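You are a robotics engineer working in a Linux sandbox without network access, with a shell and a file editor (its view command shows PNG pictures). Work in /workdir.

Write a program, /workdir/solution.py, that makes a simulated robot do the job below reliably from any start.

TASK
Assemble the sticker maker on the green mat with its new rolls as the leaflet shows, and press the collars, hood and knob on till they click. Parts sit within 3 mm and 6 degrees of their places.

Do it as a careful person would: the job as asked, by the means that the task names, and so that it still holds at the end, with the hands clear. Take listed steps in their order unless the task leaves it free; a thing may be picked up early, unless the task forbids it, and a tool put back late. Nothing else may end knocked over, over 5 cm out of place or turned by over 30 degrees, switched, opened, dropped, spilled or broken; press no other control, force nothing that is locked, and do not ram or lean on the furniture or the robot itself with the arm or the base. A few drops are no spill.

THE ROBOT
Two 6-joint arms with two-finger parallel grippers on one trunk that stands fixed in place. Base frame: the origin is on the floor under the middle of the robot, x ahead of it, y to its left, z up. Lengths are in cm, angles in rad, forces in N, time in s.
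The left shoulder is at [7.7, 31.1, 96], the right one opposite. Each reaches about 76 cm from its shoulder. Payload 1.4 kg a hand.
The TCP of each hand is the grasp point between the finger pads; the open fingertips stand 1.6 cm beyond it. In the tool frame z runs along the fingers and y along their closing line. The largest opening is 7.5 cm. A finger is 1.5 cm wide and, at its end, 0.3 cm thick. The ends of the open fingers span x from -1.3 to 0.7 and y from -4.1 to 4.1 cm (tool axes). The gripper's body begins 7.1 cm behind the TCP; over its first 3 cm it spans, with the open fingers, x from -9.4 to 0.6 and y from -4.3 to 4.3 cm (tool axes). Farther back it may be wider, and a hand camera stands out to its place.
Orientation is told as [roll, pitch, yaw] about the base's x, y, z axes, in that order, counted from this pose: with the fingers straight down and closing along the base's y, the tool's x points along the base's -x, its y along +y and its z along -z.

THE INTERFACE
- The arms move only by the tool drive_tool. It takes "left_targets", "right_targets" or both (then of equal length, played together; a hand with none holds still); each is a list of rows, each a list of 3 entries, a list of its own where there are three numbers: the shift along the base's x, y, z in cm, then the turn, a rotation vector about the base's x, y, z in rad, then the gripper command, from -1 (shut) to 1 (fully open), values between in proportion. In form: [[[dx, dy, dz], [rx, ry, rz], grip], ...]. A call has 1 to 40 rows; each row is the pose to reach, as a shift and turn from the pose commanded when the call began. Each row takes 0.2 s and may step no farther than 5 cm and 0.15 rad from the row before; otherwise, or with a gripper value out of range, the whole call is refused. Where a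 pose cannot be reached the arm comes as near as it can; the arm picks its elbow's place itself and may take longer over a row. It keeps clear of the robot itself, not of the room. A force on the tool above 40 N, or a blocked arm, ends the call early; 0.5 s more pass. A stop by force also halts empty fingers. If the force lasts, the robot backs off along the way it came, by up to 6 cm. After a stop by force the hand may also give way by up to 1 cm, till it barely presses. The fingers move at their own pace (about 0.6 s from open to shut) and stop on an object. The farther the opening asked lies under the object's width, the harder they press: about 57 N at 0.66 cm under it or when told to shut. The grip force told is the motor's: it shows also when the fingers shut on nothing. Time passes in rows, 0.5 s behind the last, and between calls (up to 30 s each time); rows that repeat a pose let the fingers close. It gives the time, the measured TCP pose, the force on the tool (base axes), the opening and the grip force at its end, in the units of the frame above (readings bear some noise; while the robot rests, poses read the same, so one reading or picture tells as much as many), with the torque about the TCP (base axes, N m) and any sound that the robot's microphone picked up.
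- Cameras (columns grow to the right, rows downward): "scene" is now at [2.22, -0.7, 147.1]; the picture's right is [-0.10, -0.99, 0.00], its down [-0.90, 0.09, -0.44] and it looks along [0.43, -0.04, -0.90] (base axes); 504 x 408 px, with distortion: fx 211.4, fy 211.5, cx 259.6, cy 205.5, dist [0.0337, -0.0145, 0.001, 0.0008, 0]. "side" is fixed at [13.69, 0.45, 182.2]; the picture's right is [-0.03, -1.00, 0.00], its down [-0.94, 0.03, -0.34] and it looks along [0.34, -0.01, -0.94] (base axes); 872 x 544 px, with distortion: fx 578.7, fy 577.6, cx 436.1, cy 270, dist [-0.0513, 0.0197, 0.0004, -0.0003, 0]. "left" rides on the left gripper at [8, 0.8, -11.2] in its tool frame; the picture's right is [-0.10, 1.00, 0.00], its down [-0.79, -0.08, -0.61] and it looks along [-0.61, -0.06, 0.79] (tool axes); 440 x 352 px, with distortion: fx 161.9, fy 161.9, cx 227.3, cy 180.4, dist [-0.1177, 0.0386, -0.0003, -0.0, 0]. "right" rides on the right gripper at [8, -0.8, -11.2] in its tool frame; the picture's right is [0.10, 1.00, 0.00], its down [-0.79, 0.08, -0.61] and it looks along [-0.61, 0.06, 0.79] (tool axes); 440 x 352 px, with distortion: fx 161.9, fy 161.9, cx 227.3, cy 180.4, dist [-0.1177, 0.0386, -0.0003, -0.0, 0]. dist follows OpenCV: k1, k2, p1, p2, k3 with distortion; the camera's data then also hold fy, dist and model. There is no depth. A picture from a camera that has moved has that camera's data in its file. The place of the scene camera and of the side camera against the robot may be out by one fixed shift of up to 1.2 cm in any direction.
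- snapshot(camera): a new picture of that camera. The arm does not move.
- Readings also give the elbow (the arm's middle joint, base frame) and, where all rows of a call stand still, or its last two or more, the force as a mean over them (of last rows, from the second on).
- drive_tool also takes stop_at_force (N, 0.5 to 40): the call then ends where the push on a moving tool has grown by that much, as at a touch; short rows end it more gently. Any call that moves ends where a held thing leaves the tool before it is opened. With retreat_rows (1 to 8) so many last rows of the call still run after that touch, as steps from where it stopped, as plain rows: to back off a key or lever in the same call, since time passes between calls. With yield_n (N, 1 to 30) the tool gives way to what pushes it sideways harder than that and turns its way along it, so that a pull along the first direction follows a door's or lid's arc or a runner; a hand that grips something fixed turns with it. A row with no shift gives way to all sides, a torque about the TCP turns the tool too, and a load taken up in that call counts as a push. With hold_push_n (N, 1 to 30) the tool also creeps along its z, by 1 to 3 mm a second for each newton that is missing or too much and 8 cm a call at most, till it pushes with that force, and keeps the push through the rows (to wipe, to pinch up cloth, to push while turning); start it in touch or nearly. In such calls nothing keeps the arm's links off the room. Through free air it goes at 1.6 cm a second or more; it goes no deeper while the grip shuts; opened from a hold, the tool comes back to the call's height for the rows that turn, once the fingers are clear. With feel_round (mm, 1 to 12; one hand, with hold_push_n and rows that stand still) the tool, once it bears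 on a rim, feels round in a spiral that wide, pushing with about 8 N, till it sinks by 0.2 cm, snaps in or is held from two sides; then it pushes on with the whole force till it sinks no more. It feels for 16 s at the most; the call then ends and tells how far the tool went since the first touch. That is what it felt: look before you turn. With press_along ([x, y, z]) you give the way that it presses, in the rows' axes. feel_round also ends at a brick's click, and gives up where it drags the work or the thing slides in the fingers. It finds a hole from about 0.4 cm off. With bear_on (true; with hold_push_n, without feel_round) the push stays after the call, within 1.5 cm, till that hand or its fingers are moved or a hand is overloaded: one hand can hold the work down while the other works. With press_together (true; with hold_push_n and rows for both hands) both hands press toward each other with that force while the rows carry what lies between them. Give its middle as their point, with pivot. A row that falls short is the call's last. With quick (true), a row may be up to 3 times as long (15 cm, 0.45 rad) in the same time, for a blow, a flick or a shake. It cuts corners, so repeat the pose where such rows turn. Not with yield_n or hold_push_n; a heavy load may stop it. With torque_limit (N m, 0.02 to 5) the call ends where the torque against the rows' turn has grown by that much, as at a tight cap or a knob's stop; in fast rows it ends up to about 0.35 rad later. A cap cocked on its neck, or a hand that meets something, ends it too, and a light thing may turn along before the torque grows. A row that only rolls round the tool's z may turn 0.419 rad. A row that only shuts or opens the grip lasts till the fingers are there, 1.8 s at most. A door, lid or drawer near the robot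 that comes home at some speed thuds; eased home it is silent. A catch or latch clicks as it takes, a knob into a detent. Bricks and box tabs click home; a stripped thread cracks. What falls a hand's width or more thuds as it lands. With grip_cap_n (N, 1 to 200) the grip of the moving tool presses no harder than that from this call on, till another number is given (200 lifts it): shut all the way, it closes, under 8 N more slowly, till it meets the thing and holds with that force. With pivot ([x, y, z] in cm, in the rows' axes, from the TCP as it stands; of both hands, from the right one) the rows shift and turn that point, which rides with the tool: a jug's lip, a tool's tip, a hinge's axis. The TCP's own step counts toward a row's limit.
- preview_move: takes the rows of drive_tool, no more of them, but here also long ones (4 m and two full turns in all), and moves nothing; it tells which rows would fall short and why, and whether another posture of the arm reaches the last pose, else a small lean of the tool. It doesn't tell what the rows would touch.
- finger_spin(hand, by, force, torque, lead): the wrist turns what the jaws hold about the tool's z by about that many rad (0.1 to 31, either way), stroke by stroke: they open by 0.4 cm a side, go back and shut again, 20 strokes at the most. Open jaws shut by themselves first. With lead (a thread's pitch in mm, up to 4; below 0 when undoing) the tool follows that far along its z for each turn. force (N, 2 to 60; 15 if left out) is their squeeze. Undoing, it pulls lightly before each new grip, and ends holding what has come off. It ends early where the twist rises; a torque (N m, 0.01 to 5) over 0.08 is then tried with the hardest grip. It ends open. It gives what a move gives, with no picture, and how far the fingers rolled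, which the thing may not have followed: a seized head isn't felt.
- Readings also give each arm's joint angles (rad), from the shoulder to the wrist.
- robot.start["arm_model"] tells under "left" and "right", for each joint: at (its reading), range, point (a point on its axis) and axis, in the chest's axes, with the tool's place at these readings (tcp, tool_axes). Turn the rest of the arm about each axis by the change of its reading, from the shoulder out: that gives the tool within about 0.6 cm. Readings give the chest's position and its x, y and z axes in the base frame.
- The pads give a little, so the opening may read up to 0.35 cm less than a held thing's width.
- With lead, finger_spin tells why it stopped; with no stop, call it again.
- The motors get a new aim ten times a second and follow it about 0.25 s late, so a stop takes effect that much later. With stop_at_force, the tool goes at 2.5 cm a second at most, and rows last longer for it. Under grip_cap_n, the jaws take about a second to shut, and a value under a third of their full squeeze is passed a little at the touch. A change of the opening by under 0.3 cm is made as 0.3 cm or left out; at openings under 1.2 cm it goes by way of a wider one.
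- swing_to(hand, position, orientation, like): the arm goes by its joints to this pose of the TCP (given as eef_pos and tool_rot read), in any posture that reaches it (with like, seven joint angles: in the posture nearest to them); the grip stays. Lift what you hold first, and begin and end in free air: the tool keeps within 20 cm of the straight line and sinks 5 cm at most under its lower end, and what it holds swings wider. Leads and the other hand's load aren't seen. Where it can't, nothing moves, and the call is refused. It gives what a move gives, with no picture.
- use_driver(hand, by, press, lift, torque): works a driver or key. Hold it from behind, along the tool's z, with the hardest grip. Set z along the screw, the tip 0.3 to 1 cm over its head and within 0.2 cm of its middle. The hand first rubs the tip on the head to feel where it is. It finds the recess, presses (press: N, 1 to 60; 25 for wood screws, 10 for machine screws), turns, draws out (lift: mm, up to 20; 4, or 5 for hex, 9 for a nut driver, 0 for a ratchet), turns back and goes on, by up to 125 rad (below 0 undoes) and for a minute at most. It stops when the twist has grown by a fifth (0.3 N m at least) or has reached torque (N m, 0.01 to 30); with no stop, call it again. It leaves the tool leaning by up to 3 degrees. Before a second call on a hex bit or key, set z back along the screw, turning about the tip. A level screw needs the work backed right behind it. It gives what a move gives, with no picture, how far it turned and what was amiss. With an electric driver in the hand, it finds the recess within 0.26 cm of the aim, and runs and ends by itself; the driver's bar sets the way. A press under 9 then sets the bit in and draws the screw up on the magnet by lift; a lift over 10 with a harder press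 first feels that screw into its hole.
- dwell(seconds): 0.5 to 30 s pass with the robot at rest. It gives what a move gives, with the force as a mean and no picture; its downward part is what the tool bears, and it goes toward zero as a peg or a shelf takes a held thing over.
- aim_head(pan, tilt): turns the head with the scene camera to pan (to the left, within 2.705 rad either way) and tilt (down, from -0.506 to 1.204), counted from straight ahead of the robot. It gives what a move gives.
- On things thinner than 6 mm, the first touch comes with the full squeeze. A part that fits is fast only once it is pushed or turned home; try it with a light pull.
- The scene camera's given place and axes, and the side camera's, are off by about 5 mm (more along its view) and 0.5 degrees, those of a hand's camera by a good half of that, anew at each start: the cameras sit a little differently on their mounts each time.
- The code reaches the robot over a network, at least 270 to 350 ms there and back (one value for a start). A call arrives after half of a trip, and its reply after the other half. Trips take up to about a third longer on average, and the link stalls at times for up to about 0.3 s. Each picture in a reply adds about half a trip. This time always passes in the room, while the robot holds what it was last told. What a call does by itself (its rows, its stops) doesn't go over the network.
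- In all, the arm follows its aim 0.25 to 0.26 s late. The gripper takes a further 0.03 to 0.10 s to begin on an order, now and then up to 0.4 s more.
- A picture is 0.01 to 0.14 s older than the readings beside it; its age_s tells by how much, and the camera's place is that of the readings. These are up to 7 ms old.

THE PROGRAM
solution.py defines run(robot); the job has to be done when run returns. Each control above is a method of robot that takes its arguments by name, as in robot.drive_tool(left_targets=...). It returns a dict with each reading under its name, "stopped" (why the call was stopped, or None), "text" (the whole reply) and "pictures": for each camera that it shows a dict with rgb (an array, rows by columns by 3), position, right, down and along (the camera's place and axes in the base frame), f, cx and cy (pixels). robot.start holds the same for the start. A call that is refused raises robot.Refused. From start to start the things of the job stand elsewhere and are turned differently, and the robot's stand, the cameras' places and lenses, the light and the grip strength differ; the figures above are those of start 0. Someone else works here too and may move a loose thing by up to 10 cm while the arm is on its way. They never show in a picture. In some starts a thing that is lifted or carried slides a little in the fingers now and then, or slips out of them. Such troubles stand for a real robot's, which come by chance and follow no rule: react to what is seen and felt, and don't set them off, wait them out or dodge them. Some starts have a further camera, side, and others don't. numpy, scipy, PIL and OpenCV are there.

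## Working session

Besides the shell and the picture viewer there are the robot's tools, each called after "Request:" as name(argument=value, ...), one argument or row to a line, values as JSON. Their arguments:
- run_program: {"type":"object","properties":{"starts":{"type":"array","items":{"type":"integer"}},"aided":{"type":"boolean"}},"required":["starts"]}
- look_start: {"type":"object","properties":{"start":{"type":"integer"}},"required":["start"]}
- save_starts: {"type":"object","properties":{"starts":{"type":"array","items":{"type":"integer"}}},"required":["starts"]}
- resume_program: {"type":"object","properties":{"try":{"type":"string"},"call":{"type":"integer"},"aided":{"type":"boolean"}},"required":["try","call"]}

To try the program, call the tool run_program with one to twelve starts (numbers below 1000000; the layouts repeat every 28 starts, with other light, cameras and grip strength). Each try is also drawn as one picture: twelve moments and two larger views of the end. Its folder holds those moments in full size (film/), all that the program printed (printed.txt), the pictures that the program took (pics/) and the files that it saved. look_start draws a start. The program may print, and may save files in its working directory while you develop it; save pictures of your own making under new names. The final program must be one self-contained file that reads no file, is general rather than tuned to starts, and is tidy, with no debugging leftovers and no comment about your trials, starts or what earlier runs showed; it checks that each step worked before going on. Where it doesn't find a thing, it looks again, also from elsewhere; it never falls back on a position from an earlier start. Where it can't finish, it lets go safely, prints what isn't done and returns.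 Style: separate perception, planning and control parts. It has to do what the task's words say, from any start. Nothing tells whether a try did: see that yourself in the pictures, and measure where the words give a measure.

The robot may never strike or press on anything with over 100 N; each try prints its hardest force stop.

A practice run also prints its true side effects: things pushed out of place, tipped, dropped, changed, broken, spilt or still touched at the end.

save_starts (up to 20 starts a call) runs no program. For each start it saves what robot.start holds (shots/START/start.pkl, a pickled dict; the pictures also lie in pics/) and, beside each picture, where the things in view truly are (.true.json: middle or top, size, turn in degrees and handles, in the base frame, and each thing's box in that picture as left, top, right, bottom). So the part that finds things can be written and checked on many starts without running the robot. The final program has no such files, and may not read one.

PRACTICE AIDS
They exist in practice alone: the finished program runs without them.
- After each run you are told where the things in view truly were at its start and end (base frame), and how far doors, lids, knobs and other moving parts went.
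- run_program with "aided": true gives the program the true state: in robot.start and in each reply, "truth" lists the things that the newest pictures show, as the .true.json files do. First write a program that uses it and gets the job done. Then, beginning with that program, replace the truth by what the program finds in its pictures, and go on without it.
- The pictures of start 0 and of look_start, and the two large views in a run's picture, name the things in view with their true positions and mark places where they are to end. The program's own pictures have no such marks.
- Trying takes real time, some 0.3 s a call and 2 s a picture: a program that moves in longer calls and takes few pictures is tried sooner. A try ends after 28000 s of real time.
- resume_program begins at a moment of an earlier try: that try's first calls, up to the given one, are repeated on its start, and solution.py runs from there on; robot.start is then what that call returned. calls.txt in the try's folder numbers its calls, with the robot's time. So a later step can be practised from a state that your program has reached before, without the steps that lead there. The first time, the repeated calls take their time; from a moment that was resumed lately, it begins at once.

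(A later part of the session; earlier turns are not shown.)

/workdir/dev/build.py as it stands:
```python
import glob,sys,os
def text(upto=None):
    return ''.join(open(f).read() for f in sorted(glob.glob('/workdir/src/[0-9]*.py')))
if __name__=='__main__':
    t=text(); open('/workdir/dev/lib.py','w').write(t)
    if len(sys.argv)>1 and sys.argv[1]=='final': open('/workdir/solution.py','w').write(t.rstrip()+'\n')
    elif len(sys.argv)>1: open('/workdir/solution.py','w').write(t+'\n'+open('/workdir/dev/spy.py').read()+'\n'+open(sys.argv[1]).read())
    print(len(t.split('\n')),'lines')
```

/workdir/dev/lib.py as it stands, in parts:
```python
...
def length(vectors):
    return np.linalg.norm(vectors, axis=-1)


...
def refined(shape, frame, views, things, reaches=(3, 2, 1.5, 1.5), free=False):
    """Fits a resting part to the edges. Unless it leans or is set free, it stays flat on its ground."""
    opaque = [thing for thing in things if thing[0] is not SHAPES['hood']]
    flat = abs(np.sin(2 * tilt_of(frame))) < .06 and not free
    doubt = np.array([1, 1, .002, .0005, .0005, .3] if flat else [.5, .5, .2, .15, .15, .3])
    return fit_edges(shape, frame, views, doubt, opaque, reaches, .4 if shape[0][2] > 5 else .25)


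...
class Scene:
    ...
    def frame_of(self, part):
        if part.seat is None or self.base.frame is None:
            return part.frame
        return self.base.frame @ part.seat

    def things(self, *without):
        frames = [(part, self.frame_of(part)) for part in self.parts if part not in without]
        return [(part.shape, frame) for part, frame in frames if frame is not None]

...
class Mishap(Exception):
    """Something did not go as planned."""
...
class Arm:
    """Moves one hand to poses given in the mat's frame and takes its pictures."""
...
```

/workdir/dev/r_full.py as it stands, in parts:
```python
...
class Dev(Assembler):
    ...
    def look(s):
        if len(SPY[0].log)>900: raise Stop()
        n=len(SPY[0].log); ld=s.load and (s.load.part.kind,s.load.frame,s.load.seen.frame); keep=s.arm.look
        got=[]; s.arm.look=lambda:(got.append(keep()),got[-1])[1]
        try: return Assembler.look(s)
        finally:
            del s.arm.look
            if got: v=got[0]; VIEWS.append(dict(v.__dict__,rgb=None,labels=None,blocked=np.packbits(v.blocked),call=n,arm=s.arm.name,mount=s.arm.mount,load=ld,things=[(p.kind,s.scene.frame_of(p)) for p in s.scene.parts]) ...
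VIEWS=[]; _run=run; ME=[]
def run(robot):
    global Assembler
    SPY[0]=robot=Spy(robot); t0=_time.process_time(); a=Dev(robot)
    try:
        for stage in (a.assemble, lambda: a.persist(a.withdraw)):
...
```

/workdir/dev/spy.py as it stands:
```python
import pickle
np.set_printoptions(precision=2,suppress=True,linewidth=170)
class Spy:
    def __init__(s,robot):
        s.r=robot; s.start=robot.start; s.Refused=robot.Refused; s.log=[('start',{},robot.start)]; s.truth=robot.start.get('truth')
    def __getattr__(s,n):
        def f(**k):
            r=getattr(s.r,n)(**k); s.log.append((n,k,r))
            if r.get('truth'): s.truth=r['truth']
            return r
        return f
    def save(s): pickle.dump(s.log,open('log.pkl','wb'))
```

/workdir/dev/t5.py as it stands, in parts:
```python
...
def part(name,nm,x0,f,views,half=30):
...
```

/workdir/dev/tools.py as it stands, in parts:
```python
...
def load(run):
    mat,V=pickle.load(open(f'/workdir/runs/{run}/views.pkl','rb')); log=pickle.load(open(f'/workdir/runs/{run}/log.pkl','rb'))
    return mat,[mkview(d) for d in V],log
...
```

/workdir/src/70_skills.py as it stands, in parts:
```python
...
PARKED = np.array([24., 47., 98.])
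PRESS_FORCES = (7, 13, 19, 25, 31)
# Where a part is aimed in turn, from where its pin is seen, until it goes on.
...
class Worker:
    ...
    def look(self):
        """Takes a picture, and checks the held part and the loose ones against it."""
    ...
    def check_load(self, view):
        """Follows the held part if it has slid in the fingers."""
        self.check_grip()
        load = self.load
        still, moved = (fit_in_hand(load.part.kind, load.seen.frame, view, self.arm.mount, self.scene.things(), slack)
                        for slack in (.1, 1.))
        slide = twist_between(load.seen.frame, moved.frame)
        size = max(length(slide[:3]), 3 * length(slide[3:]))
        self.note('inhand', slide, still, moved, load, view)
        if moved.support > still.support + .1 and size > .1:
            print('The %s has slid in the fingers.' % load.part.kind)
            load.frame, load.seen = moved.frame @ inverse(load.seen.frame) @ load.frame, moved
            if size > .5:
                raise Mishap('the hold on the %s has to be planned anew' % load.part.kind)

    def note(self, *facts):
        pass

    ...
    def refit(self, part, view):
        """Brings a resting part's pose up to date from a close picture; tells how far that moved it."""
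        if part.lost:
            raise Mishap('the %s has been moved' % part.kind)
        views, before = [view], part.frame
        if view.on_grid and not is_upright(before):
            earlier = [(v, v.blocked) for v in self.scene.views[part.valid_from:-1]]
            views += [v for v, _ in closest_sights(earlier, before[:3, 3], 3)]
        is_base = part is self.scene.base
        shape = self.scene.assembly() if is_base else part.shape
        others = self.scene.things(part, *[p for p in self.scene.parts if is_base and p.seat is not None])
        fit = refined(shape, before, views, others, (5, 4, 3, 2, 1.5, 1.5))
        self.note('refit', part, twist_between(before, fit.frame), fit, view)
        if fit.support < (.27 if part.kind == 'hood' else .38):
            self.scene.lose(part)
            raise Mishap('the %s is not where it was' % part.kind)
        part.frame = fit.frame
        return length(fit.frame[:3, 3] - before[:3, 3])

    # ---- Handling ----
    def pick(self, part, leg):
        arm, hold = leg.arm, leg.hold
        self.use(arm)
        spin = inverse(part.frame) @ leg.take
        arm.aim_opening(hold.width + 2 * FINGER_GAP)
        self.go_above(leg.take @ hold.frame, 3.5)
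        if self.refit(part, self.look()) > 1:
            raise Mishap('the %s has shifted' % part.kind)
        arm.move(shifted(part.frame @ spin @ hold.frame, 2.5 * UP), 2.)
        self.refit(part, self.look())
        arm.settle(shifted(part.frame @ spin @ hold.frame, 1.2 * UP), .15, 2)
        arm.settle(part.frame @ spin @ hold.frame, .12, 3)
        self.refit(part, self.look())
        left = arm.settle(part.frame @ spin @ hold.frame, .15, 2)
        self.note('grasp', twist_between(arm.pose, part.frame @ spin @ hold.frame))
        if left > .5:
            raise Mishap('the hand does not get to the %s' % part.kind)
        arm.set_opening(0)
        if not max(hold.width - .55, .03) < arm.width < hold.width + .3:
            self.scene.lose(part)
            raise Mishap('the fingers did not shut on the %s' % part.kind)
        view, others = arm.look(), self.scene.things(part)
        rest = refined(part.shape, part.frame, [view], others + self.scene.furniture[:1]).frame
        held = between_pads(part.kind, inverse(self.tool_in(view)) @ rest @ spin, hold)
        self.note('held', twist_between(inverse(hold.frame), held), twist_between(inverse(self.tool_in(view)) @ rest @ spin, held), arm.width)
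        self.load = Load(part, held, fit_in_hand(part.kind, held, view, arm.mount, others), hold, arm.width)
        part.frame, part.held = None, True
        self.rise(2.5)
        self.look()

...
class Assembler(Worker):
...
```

View /workdir/tmp/a.png

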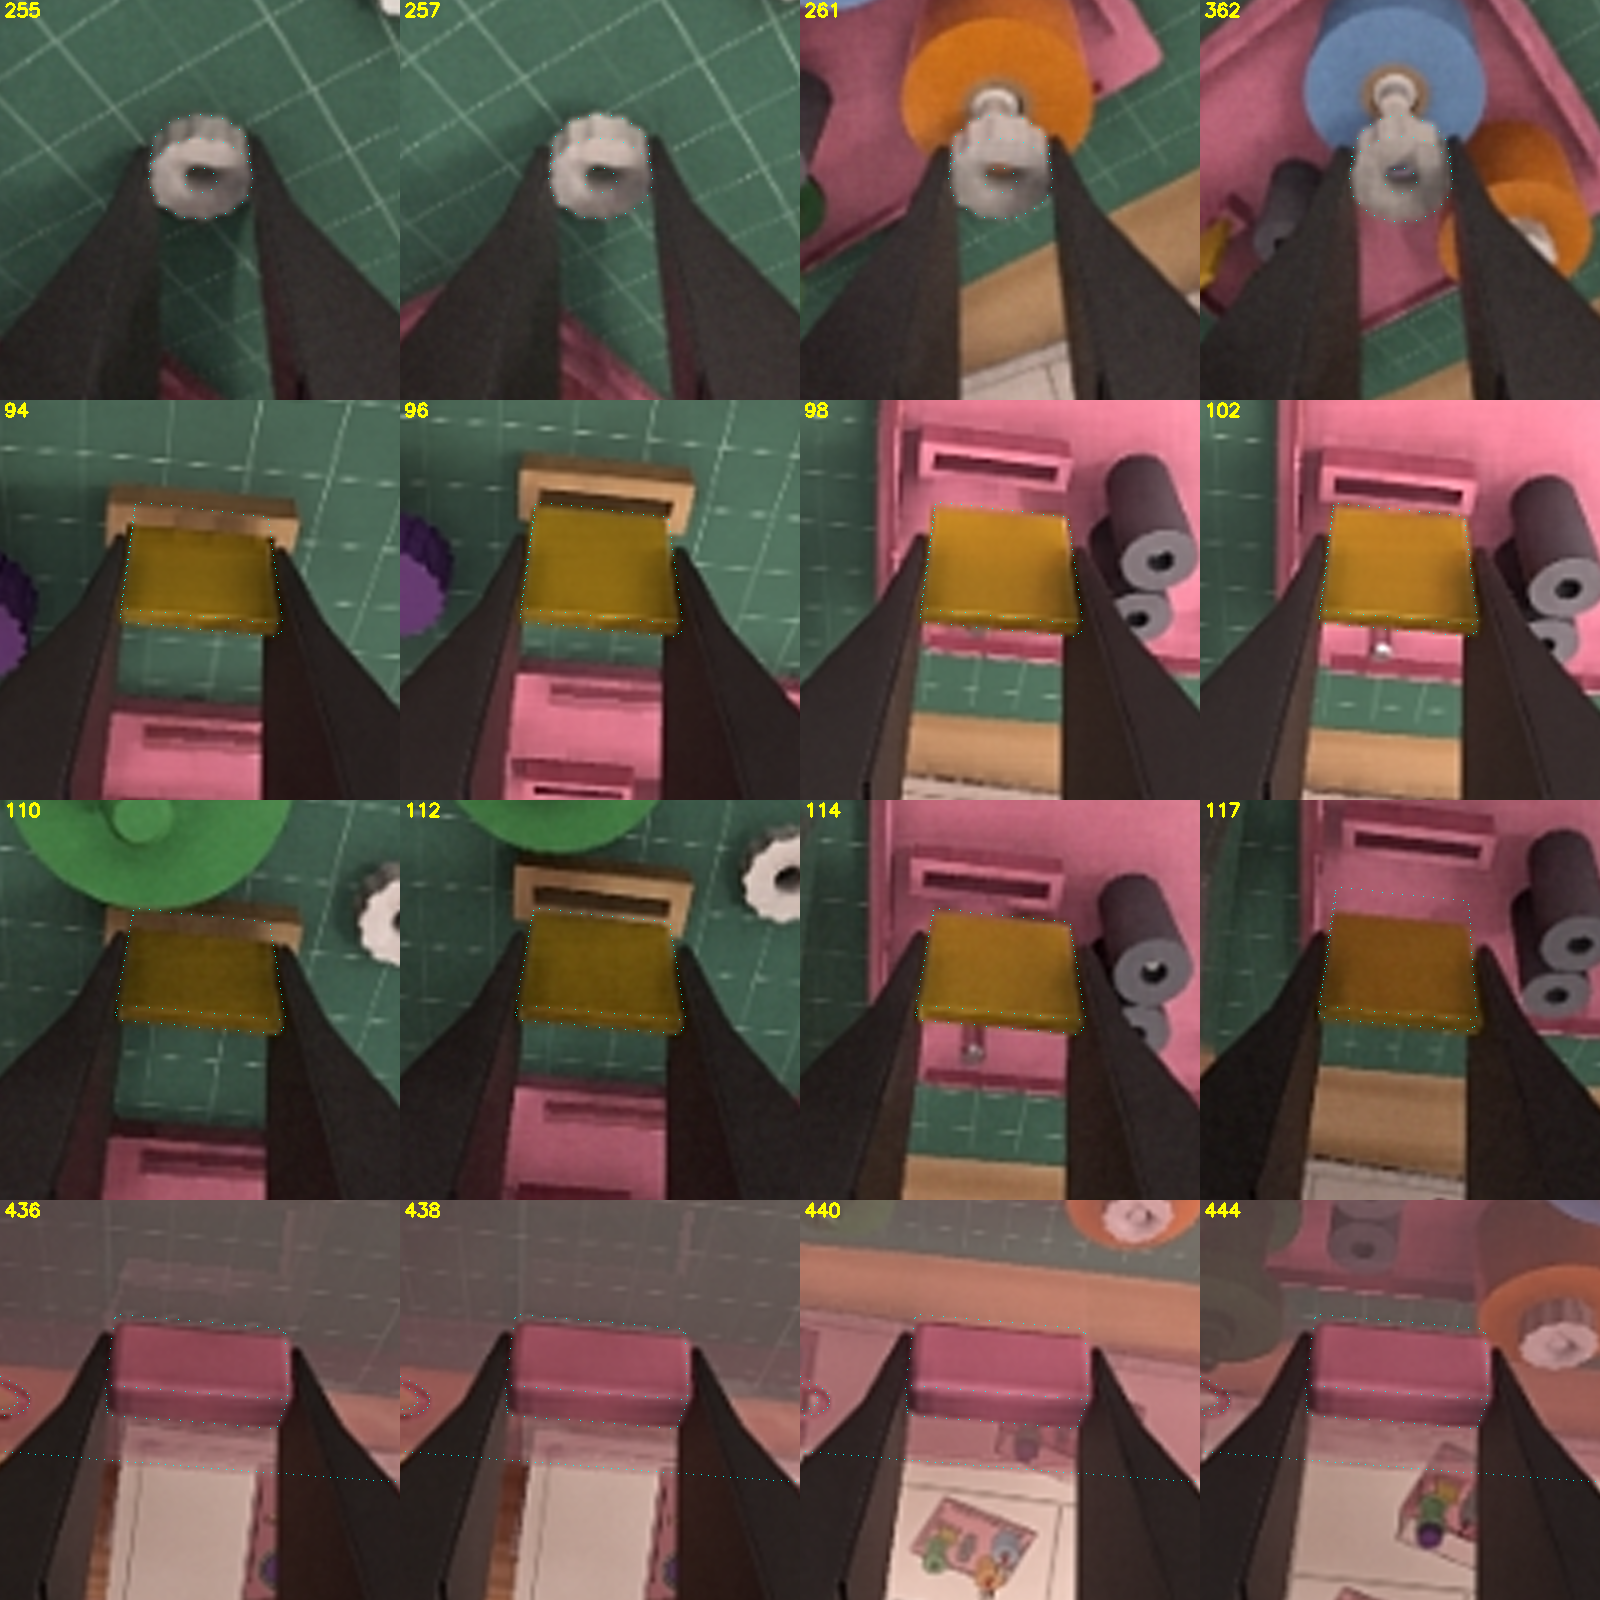

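```bash
cd /workdir; python - <<'EOF'
p='src/70_skills.py'; t=open(p).read()
t=t.replace("""        fit = refined(shape, before, views, others, (5, 4, 3, 2, 1.5, 1.5))
        self.note('refit'""","""        near, wide = (refined(shape, before, views, others, reaches) for reaches in ((2, 1.5, 1.5), (5, 4, 3, 2, 1.5, 1.5)))
        fit = wide if wide.support > near.support + .03 else near
        self.note('refit'""")
t=t.replace("""            raise Mishap('the %s is not where it was' % part.kind)
        part.frame = fit.frame
        return length(fit.frame[:3, 3] - before[:3, 3])""","""            raise Mishap('the %s is not where it was' % part.kind)
        if not is_base or fit.count > 200:
            part.frame = fit.frame
        return length(part.frame[:3, 3] - before[:3, 3])""")
t=t.replace("""        view, others = arm.look(), self.scene.things(part)
        rest = refined(part.shape, part.frame, [view], others + self.scene.furniture[:1]).frame""","""        view, others = arm.look(), self.scene.things(part) + self.scene.furniture[:1]
        rest = refined(part.shape, part.frame, [view], others).frame""")
t=t.replace("if moved.support > still.support + .1 and size > .1:","if moved.support > still.support + SLIDE_MARGIN and size > .1:")
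t=t.replace("PRESS_FORCES = (","SLIDE_MARGIN = 9\nPRESS_FORCES = (")
open(p,'w').write(t)
p='dev/r_full.py'; t=open(p).read()
t=t.replace("""        n=len(SPY[0].log); ld=s.load and (s.load.part.kind,s.load.frame,s.load.seen.frame); keep=s.arm.look
        got=[]; s.arm.look=lambda:(got.append(keep()),got[-1])[1]
        try: return Assembler.look(s)
        finally:
            del s.arm.look
            if got: v=got[0]; VIEWS.append(dict(v.__dict__,rgb=None,labels=None,blocked=np.packbits(v.blocked),call=n,arm=s.arm.name,mount=s.arm.mount,load=ld,things=[(p.kind,s.scene.frame_of(p)) for p in s.scene.parts]))
VIEWS=[]; _run=run; ME=[]
def run(robot):
    global Assembler
    SPY[0]=robot=Spy(robot); t0=_time.process_time(); a=Dev(robot)
""","""        return Assembler.look(s)
VIEWS=[]; ME=[]; _look=Arm.look
def spy_look(arm):
    v=_look(arm); s=ME[0]
    VIEWS.append(dict(v.__dict__,rgb=None,labels=None,blocked=np.packbits(v.blocked),call=len(SPY[0].log)-1,arm=arm.name,mount=arm.mount,mat_colour=arm.mat_colour,width_=arm.width,load=s.load and (s.load.part.kind,s.load.frame),things=[(p.kind,s.scene.frame_of(p)) for p in s.scene.parts])); return v
Arm.look=spy_look
def run(robot):
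    SPY[0]=robot=Spy(robot); t0=_time.process_time(); a=Dev(robot); ME.append(a)
""")
open(p,'w').write(t)
EOF
cd dev; python build.py r_full.py
```

```text
1979 lines
```

Request:
run_program(
  starts=[0,1,2,3,5,6,7,8],
  aided=true,
)

```text
start 0: the program ran to its end; ended at 249 s after 151 calls; force stops 0; side effects: none; picture: runs/022_start0/film.png
truly, at the start (base frame, cm): sticker maker base middle [62.2, -4.1, 77.8], turned -16.0 degrees; adhesive roll middle [55.5, 19.4, 76.8], turned -180.0 degrees; pinch roller middle [39.9, -4.6, 76.8], turned -124.0 degrees; backing paper roll middle [47.7, 11.1, 76.8], turned -178.0 degrees; pinch roller middle [68.1, 18.9, 76.8], turned 40.0 degrees; take-up spool middle [47.0, 27.4, 78.2], turned -85.0 degrees; exit guide middle [44.5, -8.0, 76.9], turned -90.0 degrees; retaining collar middle [38.3, 25.3, 75.0], turned -49.0 degrees; retaining collar middle [39.5, 14.7, 75.4], turned 162.0 degrees; clear hood middle [61.0, -24.2, 78.5], turned -90.0 degrees; winding knob middle [41.4, -18.8, 75.8], turned -122.0 degrees
truly, at the end (base frame, cm): sticker maker base middle [57.1, -2.1, 77.8], turned -1.0 degrees; adhesive roll middle [55.5, 19.4, 76.8], turned -180.0 degrees; pinch roller middle [58.3, -1.1, 77.8], turned -89.0 degrees; backing paper roll middle [47.7, 11.1, 76.8], turned -178.0 degrees; pinch roller middle [58.3, -3.1, 77.8], turned 141.0 degrees; take-up spool middle [47.0, 27.4, 78.2], turned -85.0 degrees; exit guide middle [44.5, -8.0, 76.9], turned -90.0 degrees; retaining collar middle [38.3, 25.3, 75.0], turned -49.0 degrees; retaining collar middle [39.5, 14.7, 75.4], turned 162.0 degrees; clear hood middle [61.0, -24.2, 78.5], turned -90.0 degrees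; winding knob middle [41.4, -18.8, 75.8], turned -122.0 degrees
150 Cannot go on: there is no way to take the guide to its place
151 LEFT ['guide', 'spool', 'adhesive roll', 'backing roll', 'collar', 'collar', 'hood', 'knob']

start 1: the program ran to its end; ended at 857 s after 514 calls; force stops 0; side effects: none; picture: runs/022_start1/film.png
truly, at the start (base frame, cm): sticker maker base middle [43.5, 3.0, 77.8], turned -90.0 degrees; adhesive roll middle [54.7, 25.2, 76.8], turned -142.0 degrees; pinch roller middle [34.5, 28.0, 76.8], turned 17.0 degrees; backing paper roll middle [56.9, 12.6, 76.6], turned -159.0 degrees; pinch roller middle [41.9, 16.0, 76.8], turned 73.0 degrees; take-up spool middle [47.9, 16.8, 78.2], turned -71.0 degrees; exit guide middle [29.5, -3.0, 76.9], turned -90.0 degrees; retaining collar middle [32.5, -7.3, 75.4], turned -96.0 degrees; retaining collar middle [50.1, 35.7, 75.4], turned 45.0 degrees; clear hood middle [47.1, -16.9, 78.5], turned 17.0 degrees; winding knob middle [23.4, 8.9, 75.6], turned 70.0 degrees; green project board middle [40.0, 3.0, 74.9], turned -90.0 degrees
truly, at the end (base frame, cm): sticker maker base middle [43.4, 3.0, 77.8], turned -90.0 degrees; adhesive roll middle [46.7, 8.0, 77.8], turned -177.0 degrees; pinch roller middle [42.4, 1.8, 77.8], turned 41.0 degrees; backing paper roll middle [40.2, 8.0, 77.8], turned -170.0 degrees; pinch roller middle [44.5, 1.8, 77.8], turned 36.0 degrees; take-up spool middle [46.9, -2.6, 79.2], turned -94.0 degrees; exit guide middle [41.8, -2.6, 77.9], turned -90.0 degrees; retaining collar middle [40.2, 8.0, 80.3], turned -75.0 degrees; retaining collar middle [46.8, 8.0, 80.3], turned 12.0 degrees; clear hood middle [43.5, 3.0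, 79.6], turned -90.0 degrees; winding knob middle [23.4, 8.9, 75.6], turned 70.0 degrees
68 The roller is no longer where it was.
68 Note: the roller has been moved.
302 The collar is no longer where it was.
302 Note: the collar has been moved.
410 The knob is no longer where it was.
410 Note: the knob has been moved.
427 The knob is no longer where it was.
427 Note: the knob has been moved.
444 Note: the knob is not where it was.
461 The knob is no longer where it was.
461 Note: the knob has been moved.
478 The knob is no longer where it was.
478 Note: the knob has been moved.
495 The knob is no longer where it was.
495 Note: the knob has been moved.
512 The knob is no longer where it was.
512 Note: the knob has been moved.
513 Cannot go on: too much went amiss
514 LEFT ['knob']

start 2: the program ran to its end; ended at 783 s after 513 calls; force stops 0; side effects: none; picture: runs/022_start2/film.png
truly, at the start (base frame, cm): sticker maker base middle [42.7, -4.9, 77.8], turned -90.0 degrees; adhesive roll middle [56.4, 10.8, 76.6], turned -103.0 degrees; pinch roller middle [45.6, 13.7, 76.8], turned 63.0 degrees; backing paper roll middle [27.9, 23.1, 76.8], turned -180.0 degrees; pinch roller middle [38.3, 18.7, 76.8], turned -102.0 degrees; take-up spool middle [54.2, -6.3, 78.2], turned -102.0 degrees; exit guide middle [28.7, -10.8, 76.9], turned -90.0 degrees; retaining collar middle [36.5, 23.1, 75.4], turned 88.0 degrees; retaining collar middle [52.7, -0.1, 75.4], turned 84.0 degrees; clear hood middle [43.6, -28.7, 78.5], turned 0.0 degrees; winding knob middle [29.7, -28.6, 75.8], turned 161.0 degrees; green project board middle [39.3, -4.9, 74.9], turned -90.0 degrees; sticker maker leaflet middle [72.0, -10.7, 87.3], turned -88.0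 degrees
truly, at the end (base frame, cm): sticker maker base middle [42.7, -4.9, 77.8], turned -91.0 degrees; adhesive roll middle [46.1, 0.1, 77.8], turned -145.0 degrees; pinch roller middle [43.8, -6.1, 77.8], turned 53.0 degrees; backing paper roll middle [39.5, 0.2, 77.8], turned -159.0 degrees; pinch roller middle [41.7, -6.0, 77.8], turned -87.0 degrees; take-up spool middle [46.0, -10.4, 79.2], turned -125.0 degrees; exit guide middle [41.1, -10.5, 77.9], turned -91.0 degrees; retaining collar middle [46.1, 0.1, 80.3], turned 64.0 degrees; retaining collar middle [52.7, -0.1, 75.4], turned 84.0 degrees; clear hood middle [43.6, -28.7, 78.5], turned 0.0 degrees; winding knob middle [29.7, -28.6, 75.8], turned 161.0 degrees
178 Note: the left hand was stopped (stopped in row 5 (left hand): the held thing left the tool; the commanded pose is now the measured one).
178 Note: the adhesive roll slipped out of the fingers.
259 The collar is no longer where it was.
259 Note: the collar has been moved.
274 The collar is no longer where it was.
274 Note: the collar has been moved.
317 The collar is no longer where it was.
317 Note: the collar has been moved.
331 The collar is no longer where it was.
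331 Note: the collar has been moved.
346 The collar is no longer where it was.
346 Note: the collar has been moved.
360 The collar is no longer where it was.
360 Note: the collar has been moved.
376 The collar is no longer where it was.
376 Note: the collar has been moved.
393 The collar is no longer where it was.
393 Note: the collar has been moved.
407 The collar is no longer where it was.
407 Note: the collar has been moved.
422 The collar is no longer where it was.
422 Note: the collar has been moved.
436 The collar is no longer where it was.
436 Note: the collar has been moved.
452 The collar is no longer where it was.
452 Note: the collar has been moved.
466 The collar is no longer where it was.
466 Note: the collar has been moved.
480 The collar is no longer where it was.
480 Note: the collar has been moved.
497 The collar is no longer where it was.
497 Note: the collar has been moved.
511 The collar is no longer where it was.
511 Note: the collar has been moved.
512 Cannot go on: too much went amiss
513 LEFT ['collar', 'hood', 'knob']

start 3: the program ran to its end; ended at 1105 s after 703 calls; force stops 0; side effects: none; picture: runs/022_start3/film.png
truly, at the start (base frame, cm): sticker maker base middle [54.3, 5.6, 77.8], turned 166.0 degrees; adhesive roll middle [32.2, 20.5, 76.8], turned 107.0 degrees; pinch roller middle [31.7, -2.3, 76.8], turned -68.0 degrees; backing paper roll middle [50.2, 31.5, 76.8], turned 135.0 degrees; pinch roller middle [60.8, 28.9, 76.8], turned 42.0 degrees; take-up spool middle [34.3, -22.3, 78.2], turned -95.0 degrees; exit guide middle [34.5, -3.0, 76.9], turned -90.0 degrees; retaining collar middle [29.8, -9.6, 75.4], turned 5.0 degrees; retaining collar middle [61.5, 21.0, 75.1], turned 24.0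 degrees; clear hood middle [51.0, -19.2, 78.5], turned -90.0 degrees; winding knob middle [40.4, -11.7, 75.8], turned -155.0 degrees; green project board middle [45.0, 3.0, 74.9], turned -90.0 degrees
truly, at the end (base frame, cm): sticker maker base middle [48.9, 9.1, 77.8], turned 166.0 degrees; adhesive roll middle [52.9, 4.6, 77.8], turned 90.0 degrees; pinch roller middle [47.5, 8.3, 77.8], turned -125.0 degrees; backing paper roll middle [54.6, 11.0, 77.8], turned 65.0 degrees; pinch roller middle [48.0, 10.3, 77.8], turned -61.0 degrees; take-up spool middle [42.7, 7.2, 79.2], turned -65.0 degrees; exit guide middle [43.9, 12.0, 77.9], turned 165.0 degrees; retaining collar middle [53.0, 4.6, 80.3], turned 7.0 degrees; retaining collar middle [53.0, 24.5, 75.4], turned -33.0 degrees; clear hood middle [51.0, -19.2, 78.5], turned -90.0 degrees; winding knob middle [40.4, -11.7, 75.8], turned -155.0 degrees
208 The adhesive roll is no longer where it was.
208 Note: the adhesive roll has been moved.
228 Note: the base is not where it was.
240 Note: the hand does not get to the place of the adhesive roll.
442 The collar is no longer where it was.
442 Note: the collar has been moved.
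546 The collar is no longer where it was.
546 Note: the collar has been moved.
560 The collar is no longer where it was.
560 Note: the collar has been moved.
574 The collar is no longer where it was.
574 Note: the collar has been moved.
588 The collar is no longer where it was.
588 Note: the collar has been moved.
602 The collar is no longer where it was.
602 Note: the collar has been moved.
616 The collar is no longer where it was.
616 Note: the collar has been moved.
630 The collar is no longer where it was.
630 Note: the collar has been moved.
644 The collar is no longer where it was.
644 Note: the collar has been moved.
658 The collar is no longer where it was.
658 Note: the collar has been moved.
672 The collar is no longer where it was.
672 Note: the collar has been moved.
686 The collar is no longer where it was.
686 Note: the collar has been moved.
701 The collar is no longer where it was.
701 Note: the collar has been moved.
702 Cannot go on: too much went amiss
703 LEFT ['collar', 'hood', 'knob']

start 5: the program ran to its end; ended at 649 s after 398 calls; force stops 2, the hardest at 40 N; side effects: none; picture: runs/022_start5/film.png
truly, at the start (base frame, cm): sticker maker base middle [48.7, 0.0, 77.8], turned 25.0 degrees; adhesive roll middle [38.5, 22.2, 76.8], turned -105.0 degrees; pinch roller middle [57.9, 16.8, 75.0], turned 88.0 degrees; backing paper roll middle [30.4, 26.0, 76.8], turned -175.0 degrees; pinch roller middle [47.9, 33.5, 75.0], turned 12.0 degrees; take-up spool middle [23.7, 6.3, 78.2], turned 113.0 degrees; exit guide middle [28.9, -7.9, 76.9], turned -89.0 degrees; retaining collar middle [53.3, 28.9, 75.4], turned -111.0 degrees; retaining collar middle [34.3, 16.1, 75.4], turned -104.0 degrees; clear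 hood middle [43.7, -20.8, 78.5], turned -167.0 degrees; winding knob middle [28.9, -13.5, 75.8], turned -74.0 degrees; green project board middle [39.3, -1.8, 74.9], turned -89.0 degrees; sticker maker leaflet middle [73.7, -3.3, 87.3], turned -88.0 degrees
truly, at the end (base frame, cm): sticker maker base middle [43.5, 2.1, 77.8], turned 24.0 degrees; adhesive roll middle [38.5, 22.1, 76.8], turned -105.0 degrees; pinch roller middle [45.0, 1.6, 77.8], turned 150.0 degrees; backing paper roll middle [30.4, 26.0, 76.8], turned -175.0 degrees; pinch roller middle [44.1, 3.6, 77.8], turned -114.0 degrees; take-up spool middle [23.7, 6.3, 78.2], turned 113.0 degrees; exit guide middle [30.9, -7.9, 75.7], turned -91.0 degrees; retaining collar middle [53.3, 28.9, 75.4], turned -111.0 degrees; retaining collar middle [34.3, 16.1, 75.4], turned -104.0 degrees; clear hood middle [43.8, -20.8, 78.5], turned -167.0 degrees; winding knob middle [28.9, -13.6, 75.8], turned -74.0 degrees
311 Note: the guide does not go onto its place.
320 Note: the left hand was stopped (stopped in row 1 (left hand): the force on the tool passed its limit at 40 N (the readings are from after the stop); the commanded pose is now the measured one).
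368 Note: the guide does not go home.
379 Note: the left hand was stopped (stopped in row 1 (left hand): the force on the tool passed its limit at 40 N (the readings are from after the stop); the commanded pose is now the measured one).
389 Note: the guide is not where it was.
397 Cannot go on: there is no way to take the guide to its place
398 LEFT ['guide', 'spool', 'adhesive roll', 'backing roll', 'collar', 'collar', 'hood', 'knob']

start 6: the program ran to its end; ended at 447 s after 279 calls; force stops 0; side effects: none; picture: runs/022_start6/film.png
truly, at the start (base frame, cm): sticker maker base middle [56.7, 6.9, 77.8], turned 177.0 degrees; adhesive roll middle [67.0, 25.3, 76.6], turned 108.0 degrees; pinch roller middle [61.0, 18.6, 76.8], turned -120.0 degrees; backing paper roll middle [34.8, 34.7, 76.8], turned -2.0 degrees; pinch roller middle [52.6, 17.6, 76.8], turned -115.0 degrees; take-up spool middle [34.7, 24.6, 78.2], turned -155.0 degrees; exit guide middle [39.1, 2.3, 76.9], turned -91.0 degrees; retaining collar middle [47.8, 40.3, 75.4], turned -125.0 degrees; retaining collar middle [51.5, 26.0, 75.4], turned 30.0 degrees; clear hood middle [54.7, -16.5, 78.5], turned -108.0 degrees; winding knob middle [38.6, 15.4, 75.8], turned -129.0 degrees; green project board middle [49.8, 8.1, 74.9], turned -91.0 degrees
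truly, at the end (base frame, cm): sticker maker base middle [51.7, 6.1, 77.8], turned 177.0 degrees; adhesive roll middle [67.0, 25.3, 76.6], turned 108.0 degrees; pinch roller middle [50.6, 7.1, 77.8], turned 163.0 degrees; backing paper roll middle [34.8, 34.7, 76.8], turned -2.0 degrees; pinch roller middle [50.5, 5.0, 77.8], turned -152.0 degrees; take-up spool middle [34.7, 24.6, 78.2], turned -155.0 degrees; exit guide middle [36.7, 1.8, 75.7], turned -78.0 degrees; retaining collar middle [47.8, 40.3, 75.4], turned -125.0 degrees; retaining collar middle [51.5, 26.0, 75.4], turned 30.0 degrees; clear hood middle [54.7, -16.5, 78.5], turned -108.0 degrees; winding knob middle [38.6, 15.4, 75.8], turned -129.0 degrees
258 Note: the guide does not go onto its place.
271 The guide is no longer where it was.
271 Note: the guide has been moved.
278 Cannot go on: there is no way to take the guide to its place
279 LEFT ['guide', 'spool', 'adhesive roll', 'backing roll', 'collar', 'collar', 'hood', 'knob']

start 7: the program ran to its end; ended at 723 s after 460 calls; force stops 0; side effects: none; picture: runs/022_start7/film.png
truly, at the start (base frame, cm): sticker maker base middle [48.3, -1.5, 77.8], turned -89.0 degrees; adhesive roll middle [28.8, 22.8, 76.8], turned -123.0 degrees; pinch roller middle [36.0, 25.1, 76.8], turned -92.0 degrees; backing paper roll middle [55.1, 24.6, 76.8], turned -88.0 degrees; pinch roller middle [59.0, 6.6, 76.8], turned 175.0 degrees; take-up spool middle [29.4, 11.5, 78.2], turned 166.0 degrees; exit guide middle [34.5, -7.8, 76.9], turned -89.0 degrees; retaining collar middle [29.9, 5.9, 75.4], turned -78.0 degrees; retaining collar middle [58.1, 19.2, 75.4], turned 43.0 degrees; clear hood middle [52.2, -25.0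, 78.5], turned 95.0 degrees; winding knob middle [33.9, -24.2, 75.8], turned -174.0 degrees; green project board middle [44.9, -1.6, 74.9], turned -89.0 degrees
truly, at the end (base frame, cm): sticker maker base middle [48.2, -1.4, 77.8], turned -88.0 degrees; adhesive roll middle [51.3, 3.7, 77.8], turned -21.0 degrees; pinch roller middle [49.3, -2.5, 77.8], turned -129.0 degrees; backing paper roll middle [44.8, 3.5, 77.8], turned -120.0 degrees; pinch roller middle [47.2, -2.6, 77.8], turned -161.0 degrees; take-up spool middle [51.9, -6.7, 79.2], turned 105.0 degrees; exit guide middle [46.8, -7.0, 77.9], turned -89.0 degrees; retaining collar middle [51.3, 3.8, 80.3], turned -57.0 degrees; retaining collar middle [44.7, 3.5, 80.3], turned 32.0 degrees; clear hood middle [48.2, -1.4, 79.6], turned -88.0 degrees; winding knob middle [51.9, -6.7, 82.3], turned -168.0 degrees
209 The collar is no longer where it was.
262 The collar is no longer where it was.
262 Note: the collar has been moved.
278 The collar is no longer where it was.
278 Note: the collar has been moved.
292 The collar is no longer where it was.
292 Note: the collar has been moved.
360 The hood is no longer where it was.
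360 Note: the hood has been moved.
388 Note: the hand does not get to the place of the hood.
460 LEFT []

start 8: the program ran to its end; ended at 682 s after 443 calls; force stops 0; side effects: none; picture: runs/022_start8/film.png
truly, at the start (base frame, cm): sticker maker base middle [55.1, 4.3, 77.8], turned -121.0 degrees; adhesive roll middle [56.9, 27.8, 76.8], turned -91.0 degrees; pinch roller middle [38.3, 22.9, 76.8], turned 126.0 degrees; backing paper roll middle [32.1, 9.5, 76.8], turned -2.0 degrees; pinch roller middle [38.6, 29.0, 76.8], turned 43.0 degrees; take-up spool middle [33.7, -21.7, 78.2], turned -79.0 degrees; exit guide middle [34.3, -2.8, 76.9], turned -91.0 degrees; retaining collar middle [37.2, 16.0, 75.4], turned 40.0 degrees; retaining collar middle [34.2, 24.8, 75.4], turned 170.0 degrees; clear hood middle [50.5, -19.3, 78.5], turned -91.0 degrees; winding knob middle [34.4, -11.5, 75.8], turned -148.0 degrees; green project board middle [44.9, 3.0, 74.9], turned -91.0 degrees
truly, at the end (base frame, cm): sticker maker base middle [55.3, 6.8, 77.7], turned -173.0 degrees; adhesive roll middle [60.7, 4.1, 77.6], turned -155.0 degrees; pinch roller middle [54.3, 5.6, 77.7], turned 24.0 degrees; backing paper roll middle [59.8, 10.7, 77.6], turned -33.0 degrees; pinch roller middle [54.0, 7.6, 77.7], turned -55.0 degrees; take-up spool middle [50.3, 2.7, 79.2], turned -116.0 degrees; exit guide middle [49.2, 7.6, 78.3], turned -173.0 degrees; retaining collar middle [60.8, 4.2, 80.1], turned 7.0 degrees; retaining collar middle [59.9, 10.7, 80.1], turned 112.0 degrees; clear hood middle [43.3, 4.8, 80.0], turned -159.0 degrees; winding knob middle [34.4, -11.5, 75.8], turned -148.0 degrees
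309 Note: the base is not where it was.
330 Note: the right hand was stopped (stopped in row 4 (right hand): the arm was blocked; the commanded pose is now the measured one).
345 Note: the right hand was stopped (stopped in row 8 (right hand): the arm was blocked; the commanded pose is now the measured one).
360 Note: the right hand was stopped (stopped in row 5 (right hand): the arm was blocked; the commanded pose is now the measured one).
364 Note: the right hand was stopped (stopped in row 5 (right hand): the held thing left the tool; the commanded pose is now the measured one).
364 Note: the hood slipped out of the fingers.
442 Cannot go on: the base is not to be found
443 LEFT ['hood', 'knob']
```

```bash
cd /workdir/runs; echo 8; awk '$1>=290 && $1<=370' 022_start8/log.txt; echo 7;  awk '$1>=355 && $1<=430' 022_start7/log.txt; echo 5; awk '$1>=175 && $1<=398' 022_start5/log.txt | grep -v -e 'refit base' -e press' ' | head -60
```

```text
8
 292    seated collar [-0.1 -0.3 -0.3 | -0.1 -0.2 -0.0] 0.88 n32 T(-0.7 -0.0 0.9 t0/0)  [0.88, 0.52, 0.5, 0.26, 0.31, 0.24]
 292 LEG hood right c5.8 w1.3 take y90 p30 [  6.03 -22.19] t0 put y60 p30 [4.12 4.  ] t0 
 295    refit hood [-1.3 0.5 -0.0 | -0.0 -0.0 -0.0] 0.36 n211 T(0.9 -0.6 -0.0 t0/0) 
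 297    refit hood [0.2 0.6 -0.0 | -0.0 -0.0 -0.1] 0.32 n209 T(0.7 -1.2 -0.0 t0/0) 
 301    refit hood [1.6 0.2 0.0 | 0.0 -0.0 0.4] 0.59 n226 T(-0.8 -1.4 -0.0 t0/0) 
 303    grasp [0.8 0.3 0.8 | -0.2 0.0 0.2]
 305    held [-2.2 -0.5 0.0 | -0.2 -0.0 -0.2] [0.0 0.0 0.0 | 0.0 0.0 0.0] 1.36
 307    inhand [1.0 0.5 -0.9 | 0.0 0.6 0.1] 0.59>0.63/0.59 n164 w1.36 T(-0.3 -1.4 -0.0 t2/2) 
 309    inhand [3.7 -0.1 4.5 | 0.2 1.0 -0.2] 0.20>0.49/0.59 n161 w1.34 T(1.8 1.4 -9.3 t2/2) 
 309    refit base [0.0 0.0 0.0 | 0.0 0.0 0.0] 0.00 n0  
 309 !! Note: the base is not where it was.
 312    inhand [2.8 0.3 5.7 | -0.1 0.7 0.6] 0.20>0.51/0.59 n171 w1.34 T(-0.6 0.3 -6.1 t4/4) 
 314    inhand [3.3 -0.6 4.1 | 0.1 0.6 -0.5] 0.24>0.43/0.59 n163 w1.34 T(-1.3 -0.5 -6.1 t9/9) 
 316    inhand [2.9 0.3 5.3 | 0.1 0.3 1.0] 0.20>0.56/0.59 n171 w1.34 T(-1.1 -0.7 -5.9 t8/8) 
 318    inhand [3.2 0.8 2.8 | 0.7 1.8 0.7] 0.28>0.32/0.59 n167 w1.34 T(-0.8 -0.3 -5.6 t7/8) 
 320    inhand [1.0 1.4 1.2 | 0.1 -0.1 1.2] 0.24>0.30/0.59 n167 w1.34 T(-1.2 0.3 -5.7 t9/10) 
 322    inhand [3.5 0.4 4.3 | 0.0 1.0 1.6] 0.20>0.51/0.59 n170 w1.34 T(-0.9 -0.4 -6.4 t7/7) 
 324    inhand [1.2 -0.2 3.6 | 0.3 -0.2 1.1] 0.22>0.35/0.59 n172 w1.34 T(0.6 1.4 -6.4 t5/3) 
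 328    inhand [-1.9 -0.8 -2.6 | 0.5 -1.2 -0.5] 0.19>0.24/0.59 n165 w1.34 T(5.2 3.0 -5.2 t14/5) 
 330 !! Note: the right hand was stopped (stopped in row 4 (right hand): the arm was blocked; the commanded pose is now the measured one).
 333    inhand [-0.6 -0.2 -0.4 | 1.1 -0.7 -0.6] 0.19>0.25/0.59 n164 w1.34 T(5.1 -0.8 -6.5 t5/7) 
 335    inhand [-0.1 0.3 0.2 | 0.8 -1.0 0.5] 0.20>0.21/0.59 n165 w1.34 T(3.9 3.2 -6.5 t2/11) 
 337    inhand [-1.8 0.5 -1.3 | -0.5 -1.4 -0.3] 0.23>0.23/0.59 n167 w1.31 T(0.3 5.6 -12.9 t5/6) 
 339    inhand [-1.0 0.2 -0.8 | 0.6 0.0 -0.3] 0.18>0.22/0.59 n166 w1.33 T(7.1 5.1 -10.8 t15/1) 
 343    inhand [0.2 0.4 -0.8 | 0.4 0.3 -0.5] 0.23>0.23/0.59 n163 w1.33 T(5.1 2.3 -10.9 t15/8) 
 345 !! Note: the right hand was stopped (stopped in row 8 (right hand): the arm was blocked; the commanded pose is now the measured one).
 348    inhand [0.5 -0.2 -2.6 | 1.4 0.6 1.6] 0.21>0.28/0.59 n162 w1.31 T(2.8 -0.5 -10.6 t2/7) 
 350    inhand [-0.2 -0.1 -0.4 | 1.1 0.4 -0.4] 0.21>0.22/0.59 n166 w1.31 T(1.7 1.6 -11.3 t4/12) 
 352    inhand [-0.9 -0.4 0.9 | 0.6 -0.5 0.0] 0.21>0.26/0.59 n171 w1.31 T(0.9 3.8 -11.8 t2/6) 
 354    inhand [-2.4 -0.5 -1.4 | 0.0 -1.3 -0.3] 0.22>0.23/0.59 n168 w1.33 T(5.6 2.8 -10.3 t14/3) 
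 358    inhand [-1.0 -0.3 -0.7 | -0.2 -0.6 -0.2] 0.21>0.22/0.59 n168 w1.33 T(6.4 3.7 -9.9 t16/5) 
 360 !! Note: the right hand was stopped (stopped in row 5 (right hand): the arm was blocked; the commanded pose is now the measured one).
 363    inhand [-0.7 -1.1 1.7 | 1.7 -1.3 -0.8] 0.20>0.31/0.59 n165 w1.33 T(4.8 -0.9 -10.0 t7/4) 
 364 !! Note: the right hand was stopped (stopped in row 5 (right hand): the held thing left the tool; the commanded pose is now the measured one).
 364 !! Note: the hood slipped out of the fingers.
7
 357    seated collar [-0.1 -0.2 -0.0 | -0.0 -0.1 -0.0] 0.91 n33 T(-1.5 0.4 0.7 t0/0)  [0.91, 0.39, 0.44, 0.29, 0.27, 0.27]
 357 LEG hood right c5.4 w1.3 take y-87 p22 [  6.84 -23.59] t0 put y90 p22 [3.4  0.09] t0 
 360 !! The hood is no longer where it was.
 360 !! Note: the hood has been moved.
 367 LEG hood right c5.4 w1.3 take y-86 p22 [  0.4 -22.6] t0 put y90 p22 [3.4  0.09] t0 
 369    refit hood [0.2 0.1 -0.0 | -0.0 0.0 0.0] 0.47 n259 T(0.8 -0.2 -0.0 t0/0) OFFGRID
 371    refit hood [-0.5 -0.5 -0.0 | -0.0 -0.0 0.1] 0.50 n257 T(1.3 0.3 -0.0 t0/0) 
 376    refit hood [0.2 -0.2 0.0 | 0.0 0.0 -0.0] 0.46 n265 T(1.1 0.5 -0.0 t0/0) 
 378    grasp [0.6 0.9 1.4 | -0.0 -0.1 -0.1]
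 380    held [-2.0 -0.5 0.0 | 0.1 -0.1 -0.0] [0.0 0.0 0.0 | 0.0 0.0 0.0] 1.36
 382    inhand [-0.3 0.1 0.1 | -0.2 -0.2 -0.1] 0.47>0.48/0.51 n193 w1.36 T(1.5 0.8 0.2 t1/1) 
 385    inhand [-0.0 0.1 0.0 | -0.1 0.1 -0.0] 0.59>0.59/0.51 n191 w1.36 T(-1.3 0.6 0.6 t3/3) 
 385    refit base [0.8 0.2 -0.0 | 0.0 -0.0 -0.4] 0.67 n31  
 388 !! Note: the hand does not get to the place of the hood.
 391    inhand [1.4 -0.6 -0.9 | 0.6 1.4 -0.4] 0.38>0.52/0.51 n185 w1.36 T(0.5 0.4 1.1 t3/1) 
 393    inhand [1.5 -0.5 -1.0 | 0.5 1.4 -0.4] 0.32>0.48/0.51 n185 w1.36 T(-0.4 0.5 0.4 t2/1) 
 398    refit hood [-1.1 -1.5 -0.0 | -0.0 -0.0 0.2] 0.60 n235 T(0.9 0.4 0.0 t0/0) 
 398 LEG hood right c4.9 w3.9 take y-90 p14 [  6.12 -22.05] t0 put y0 p14 [3.4  0.09] t0 
 400    refit hood [-0.5 -0.2 0.0 | 0.0 -0.0 -0.2] 0.63 n288 T(1.4 0.6 -0.0 t0/0) 
 402    refit hood [0.4 0.1 0.0 | 0.0 -0.0 -0.0] 0.56 n280 T(1.1 0.5 -0.0 t0/0) 
 407    refit hood [-0.2 -0.1 0.0 | 0.0 -0.0 0.0] 0.50 n258 T(1.3 0.6 -0.0 t0/0) 
 409    grasp [-0.0 0.8 1.1 | -0.2 0.0 0.3]
 411    held [-2.2 0.0 -0.7 | -0.0 -0.2 -0.3] [0.0 0.0 0.0 | 0.0 0.0 0.0] 3.96
 413    inhand [3.8 0.1 -2.5 | 1.2 2.8 0.2] 0.44>0.40/0.55 n202 w3.96 T(1.3 1.1 0.9 t1/1) 
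 415    inhand [-0.4 0.1 0.3 | 0.2 -0.2 -0.1] 0.50>0.51/0.55 n200 w3.96 T(-0.9 0.3 -1.3 t2/2) 
 415    refit base [-0.1 0.4 -0.0 | -0.0 -0.0 0.4] 0.55 n203  
 419    inhand [4.0 0.9 -1.5 | 0.0 2.9 0.1] 0.57>0.46/0.55 n203 w3.96 T(-0.1 0.8 0.5 t1/1) 
 419    refit base [1.8 -0.0 0.0 | -0.0 0.0 0.1] 0.84 n26  
 421    hover [0.2 -0.6 13.7 | -0.3 0.3 0.0]
 422    touch [1.2 0.0 2.9 | -0.0 -0.1 -0.0]
 423    lowered [0.9 0.3 2.5 | 0.1 -0.3 0.0]
 424    press 0 [-0.9, -1.4, 5.0]
 425    press 0 [1.7, 1.4, 9.9]
 426    press 0 [0.4, 0.3, 15.9]
 427    press 1 [2.6, 2.4, 21.0]
 428    pressed [-0.2 1.3 1.9 | 0.1 -0.1 -0.1]
5
 176    inhand [-4.6 1.2 1.3 | 0.0 -9.2 0.4] 0.42>0.53/0.68 n72 w3.27 T(1.5 0.4 0.2 t0/0) 
 178    hover [0.2 0.5 12.0 | -0.1 0.1 -0.2]
 179    touch [0.3 -0.7 10.5 | -0.0 -0.1 -0.1]
 181    pushed [0.5 -0.2 10.5 | -0.0 -0.2 -0.1]
 186    hover [2.0 -0.9 17.0 | -0.2 -0.6 -0.1]
 187    touch [0.9 0.0 10.4 | -0.2 -0.4 0.2]
 189    pushed [0.2 -1.1 10.2 | -0.1 -0.4 0.2]
 194    hover [-0.9 -0.0 15.7 | 0.0 0.2 -0.1]
 195    touch [0.4 -0.8 10.7 | -0.2 -0.4 -0.1]
 197    pushed [1.2 -0.5 11.0 | -0.3 -0.7 -0.1]
 201    inhand [-4.0 1.1 0.4 | -0.2 -0.1 0.7] 0.51>0.58/0.68 n72 w3.27 T(0.7 0.7 -0.2 t0/0) 
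 203    hover [0.9 -0.4 13.1 | 0.0 -0.0 -0.1]
 204    touch [0.3 -0.0 10.3 | -0.2 -0.2 0.2]
 206    pushed [0.9 -0.0 10.1 | -0.3 -0.4 0.3]
 210    hover [1.2 -1.2 17.1 | -0.2 -0.3 -0.0]
 211    touch [0.9 -0.4 10.3 | -0.2 -0.3 -0.0]
 213    pushed [1.0 -0.2 10.3 | -0.2 -0.2 -0.1]
 217    hover [-0.6 -0.5 14.3 | 0.0 0.0 -0.1]
 218    touch [0.7 -0.2 10.6 | -0.3 -0.4 -0.0]
 220    pushed [0.7 -0.3 10.8 | -0.3 -0.4 -0.0]
 224    inhand [-4.7 1.3 1.4 | -0.3 -8.1 0.9] 0.36>0.59/0.68 n72 w3.27 T(0.6 0.6 0.3 t0/0) 
 226    hover [1.6 -0.8 12.7 | -0.2 -0.3 -0.1]
 227    touch [1.1 -1.4 10.0 | -0.1 -0.2 0.2]
 229    pushed [1.4 -0.9 10.5 | -0.1 -0.0 0.3]
 233    hover [0.2 -0.4 15.4 | -0.1 -0.3 -0.1]
 234    touch [2.2 -1.3 12.3 | -0.4 -0.7 -0.2]
 238    hover [0.4 -1.4 16.9 | -0.1 -0.4 0.1]
 239    touch [1.6 -1.5 10.2 | -0.3 -0.5 0.1]
 242    inhand [-3.7 1.3 1.7 | -0.1 -4.8 0.6] 0.38>0.55/0.68 n72 w3.27 T(0.9 0.5 0.4 t0/0) 
 244    hover [0.9 0.1 13.5 | -0.1 -0.1 0.0]
 245    touch [1.4 -0.7 10.3 | -0.1 -0.2 -0.0]
 247    pushed [2.2 -0.0 10.5 | -0.4 0.0 0.1]
 251    hover [-1.6 1.1 12.4 | -0.1 -0.0 -0.2]
 252    touch [0.0 -0.8 11.2 | -0.2 -0.6 0.2]
 254    pushed [-0.5 -1.2 10.4 | -0.1 -0.4 0.2]
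 259    hover [1.9 -2.0 17.9 | -0.3 -0.4 0.0]
 260    touch [1.7 -1.9 10.3 | -0.2 -0.5 0.0]
 262    pushed [1.4 -2.5 9.8 | -0.3 -0.2 -0.0]
 266    inhand [-5.1 1.1 2.6 | 0.0 -8.1 0.5] 0.43>0.59/0.68 n72 w3.27 T(1.0 1.2 0.0 t0/0) 
 268    hover [1.1 -0.1 17.1 | -0.2 -0.5 -0.1]
 269    touch [1.7 0.1 10.3 | -0.1 -0.4 -0.0]
 271    pushed [2.0 0.1 10.4 | -0.2 -0.1 -0.1]
 275    hover [1.1 -1.1 19.3 | -0.3 -0.4 -0.2]
 276    touch [0.1 -1.2 10.1 | -0.2 -0.2 0.1]
 278    pushed [0.4 -0.8 10.1 | -0.0 -0.5 0.2]
 283    hover [3.2 -1.6 18.1 | -0.4 -0.6 -0.1]
 284    touch [2.9 -1.1 10.3 | -0.3 -0.5 -0.0]
 286    pushed [2.6 -1.5 10.2 | -0.5 -0.1 -0.0]
 290    inhand [-4.6 1.2 0.8 | 0.2 -11.1 0.4] 0.38>0.54/0.68 n71 w3.27 T(1.3 1.3 0.0 t0/0) 
 292    hover [1.1 -0.1 18.0 | -0.2 -0.5 0.0]
 293    touch [0.9 0.2 10.1 | -0.3 -0.6 0.0]
 295    pushed [1.8 1.0 10.1 | -0.3 -0.6 0.2]
 300    hover [1.2 -2.8 17.4 | -0.4 -0.4 -0.0]
 301    touch [0.6 -2.4 10.1 | -0.2 -0.3 -0.0]
 303    pushed [1.5 -1.0 9.8 | -0.1 0.1 0.1]
 307    hover [1.4 -0.2 17.6 | -0.1 -0.2 -0.2]
 308    touch [2.3 -0.4 10.2 | -0.3 -0.6 -0.1]
 310    pushed [2.3 -1.0 10.6 | -0.2 -0.6 -0.1]
 311 !! Note: the guide does not go onto its place.
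 314    inhand [4.9 0.5 -5.9 | 0.2 2.5 -0.3] 0.42>0.46/0.68 n75 w3.27 T(-1.6 1.9 -0.1 t0/0) 
```

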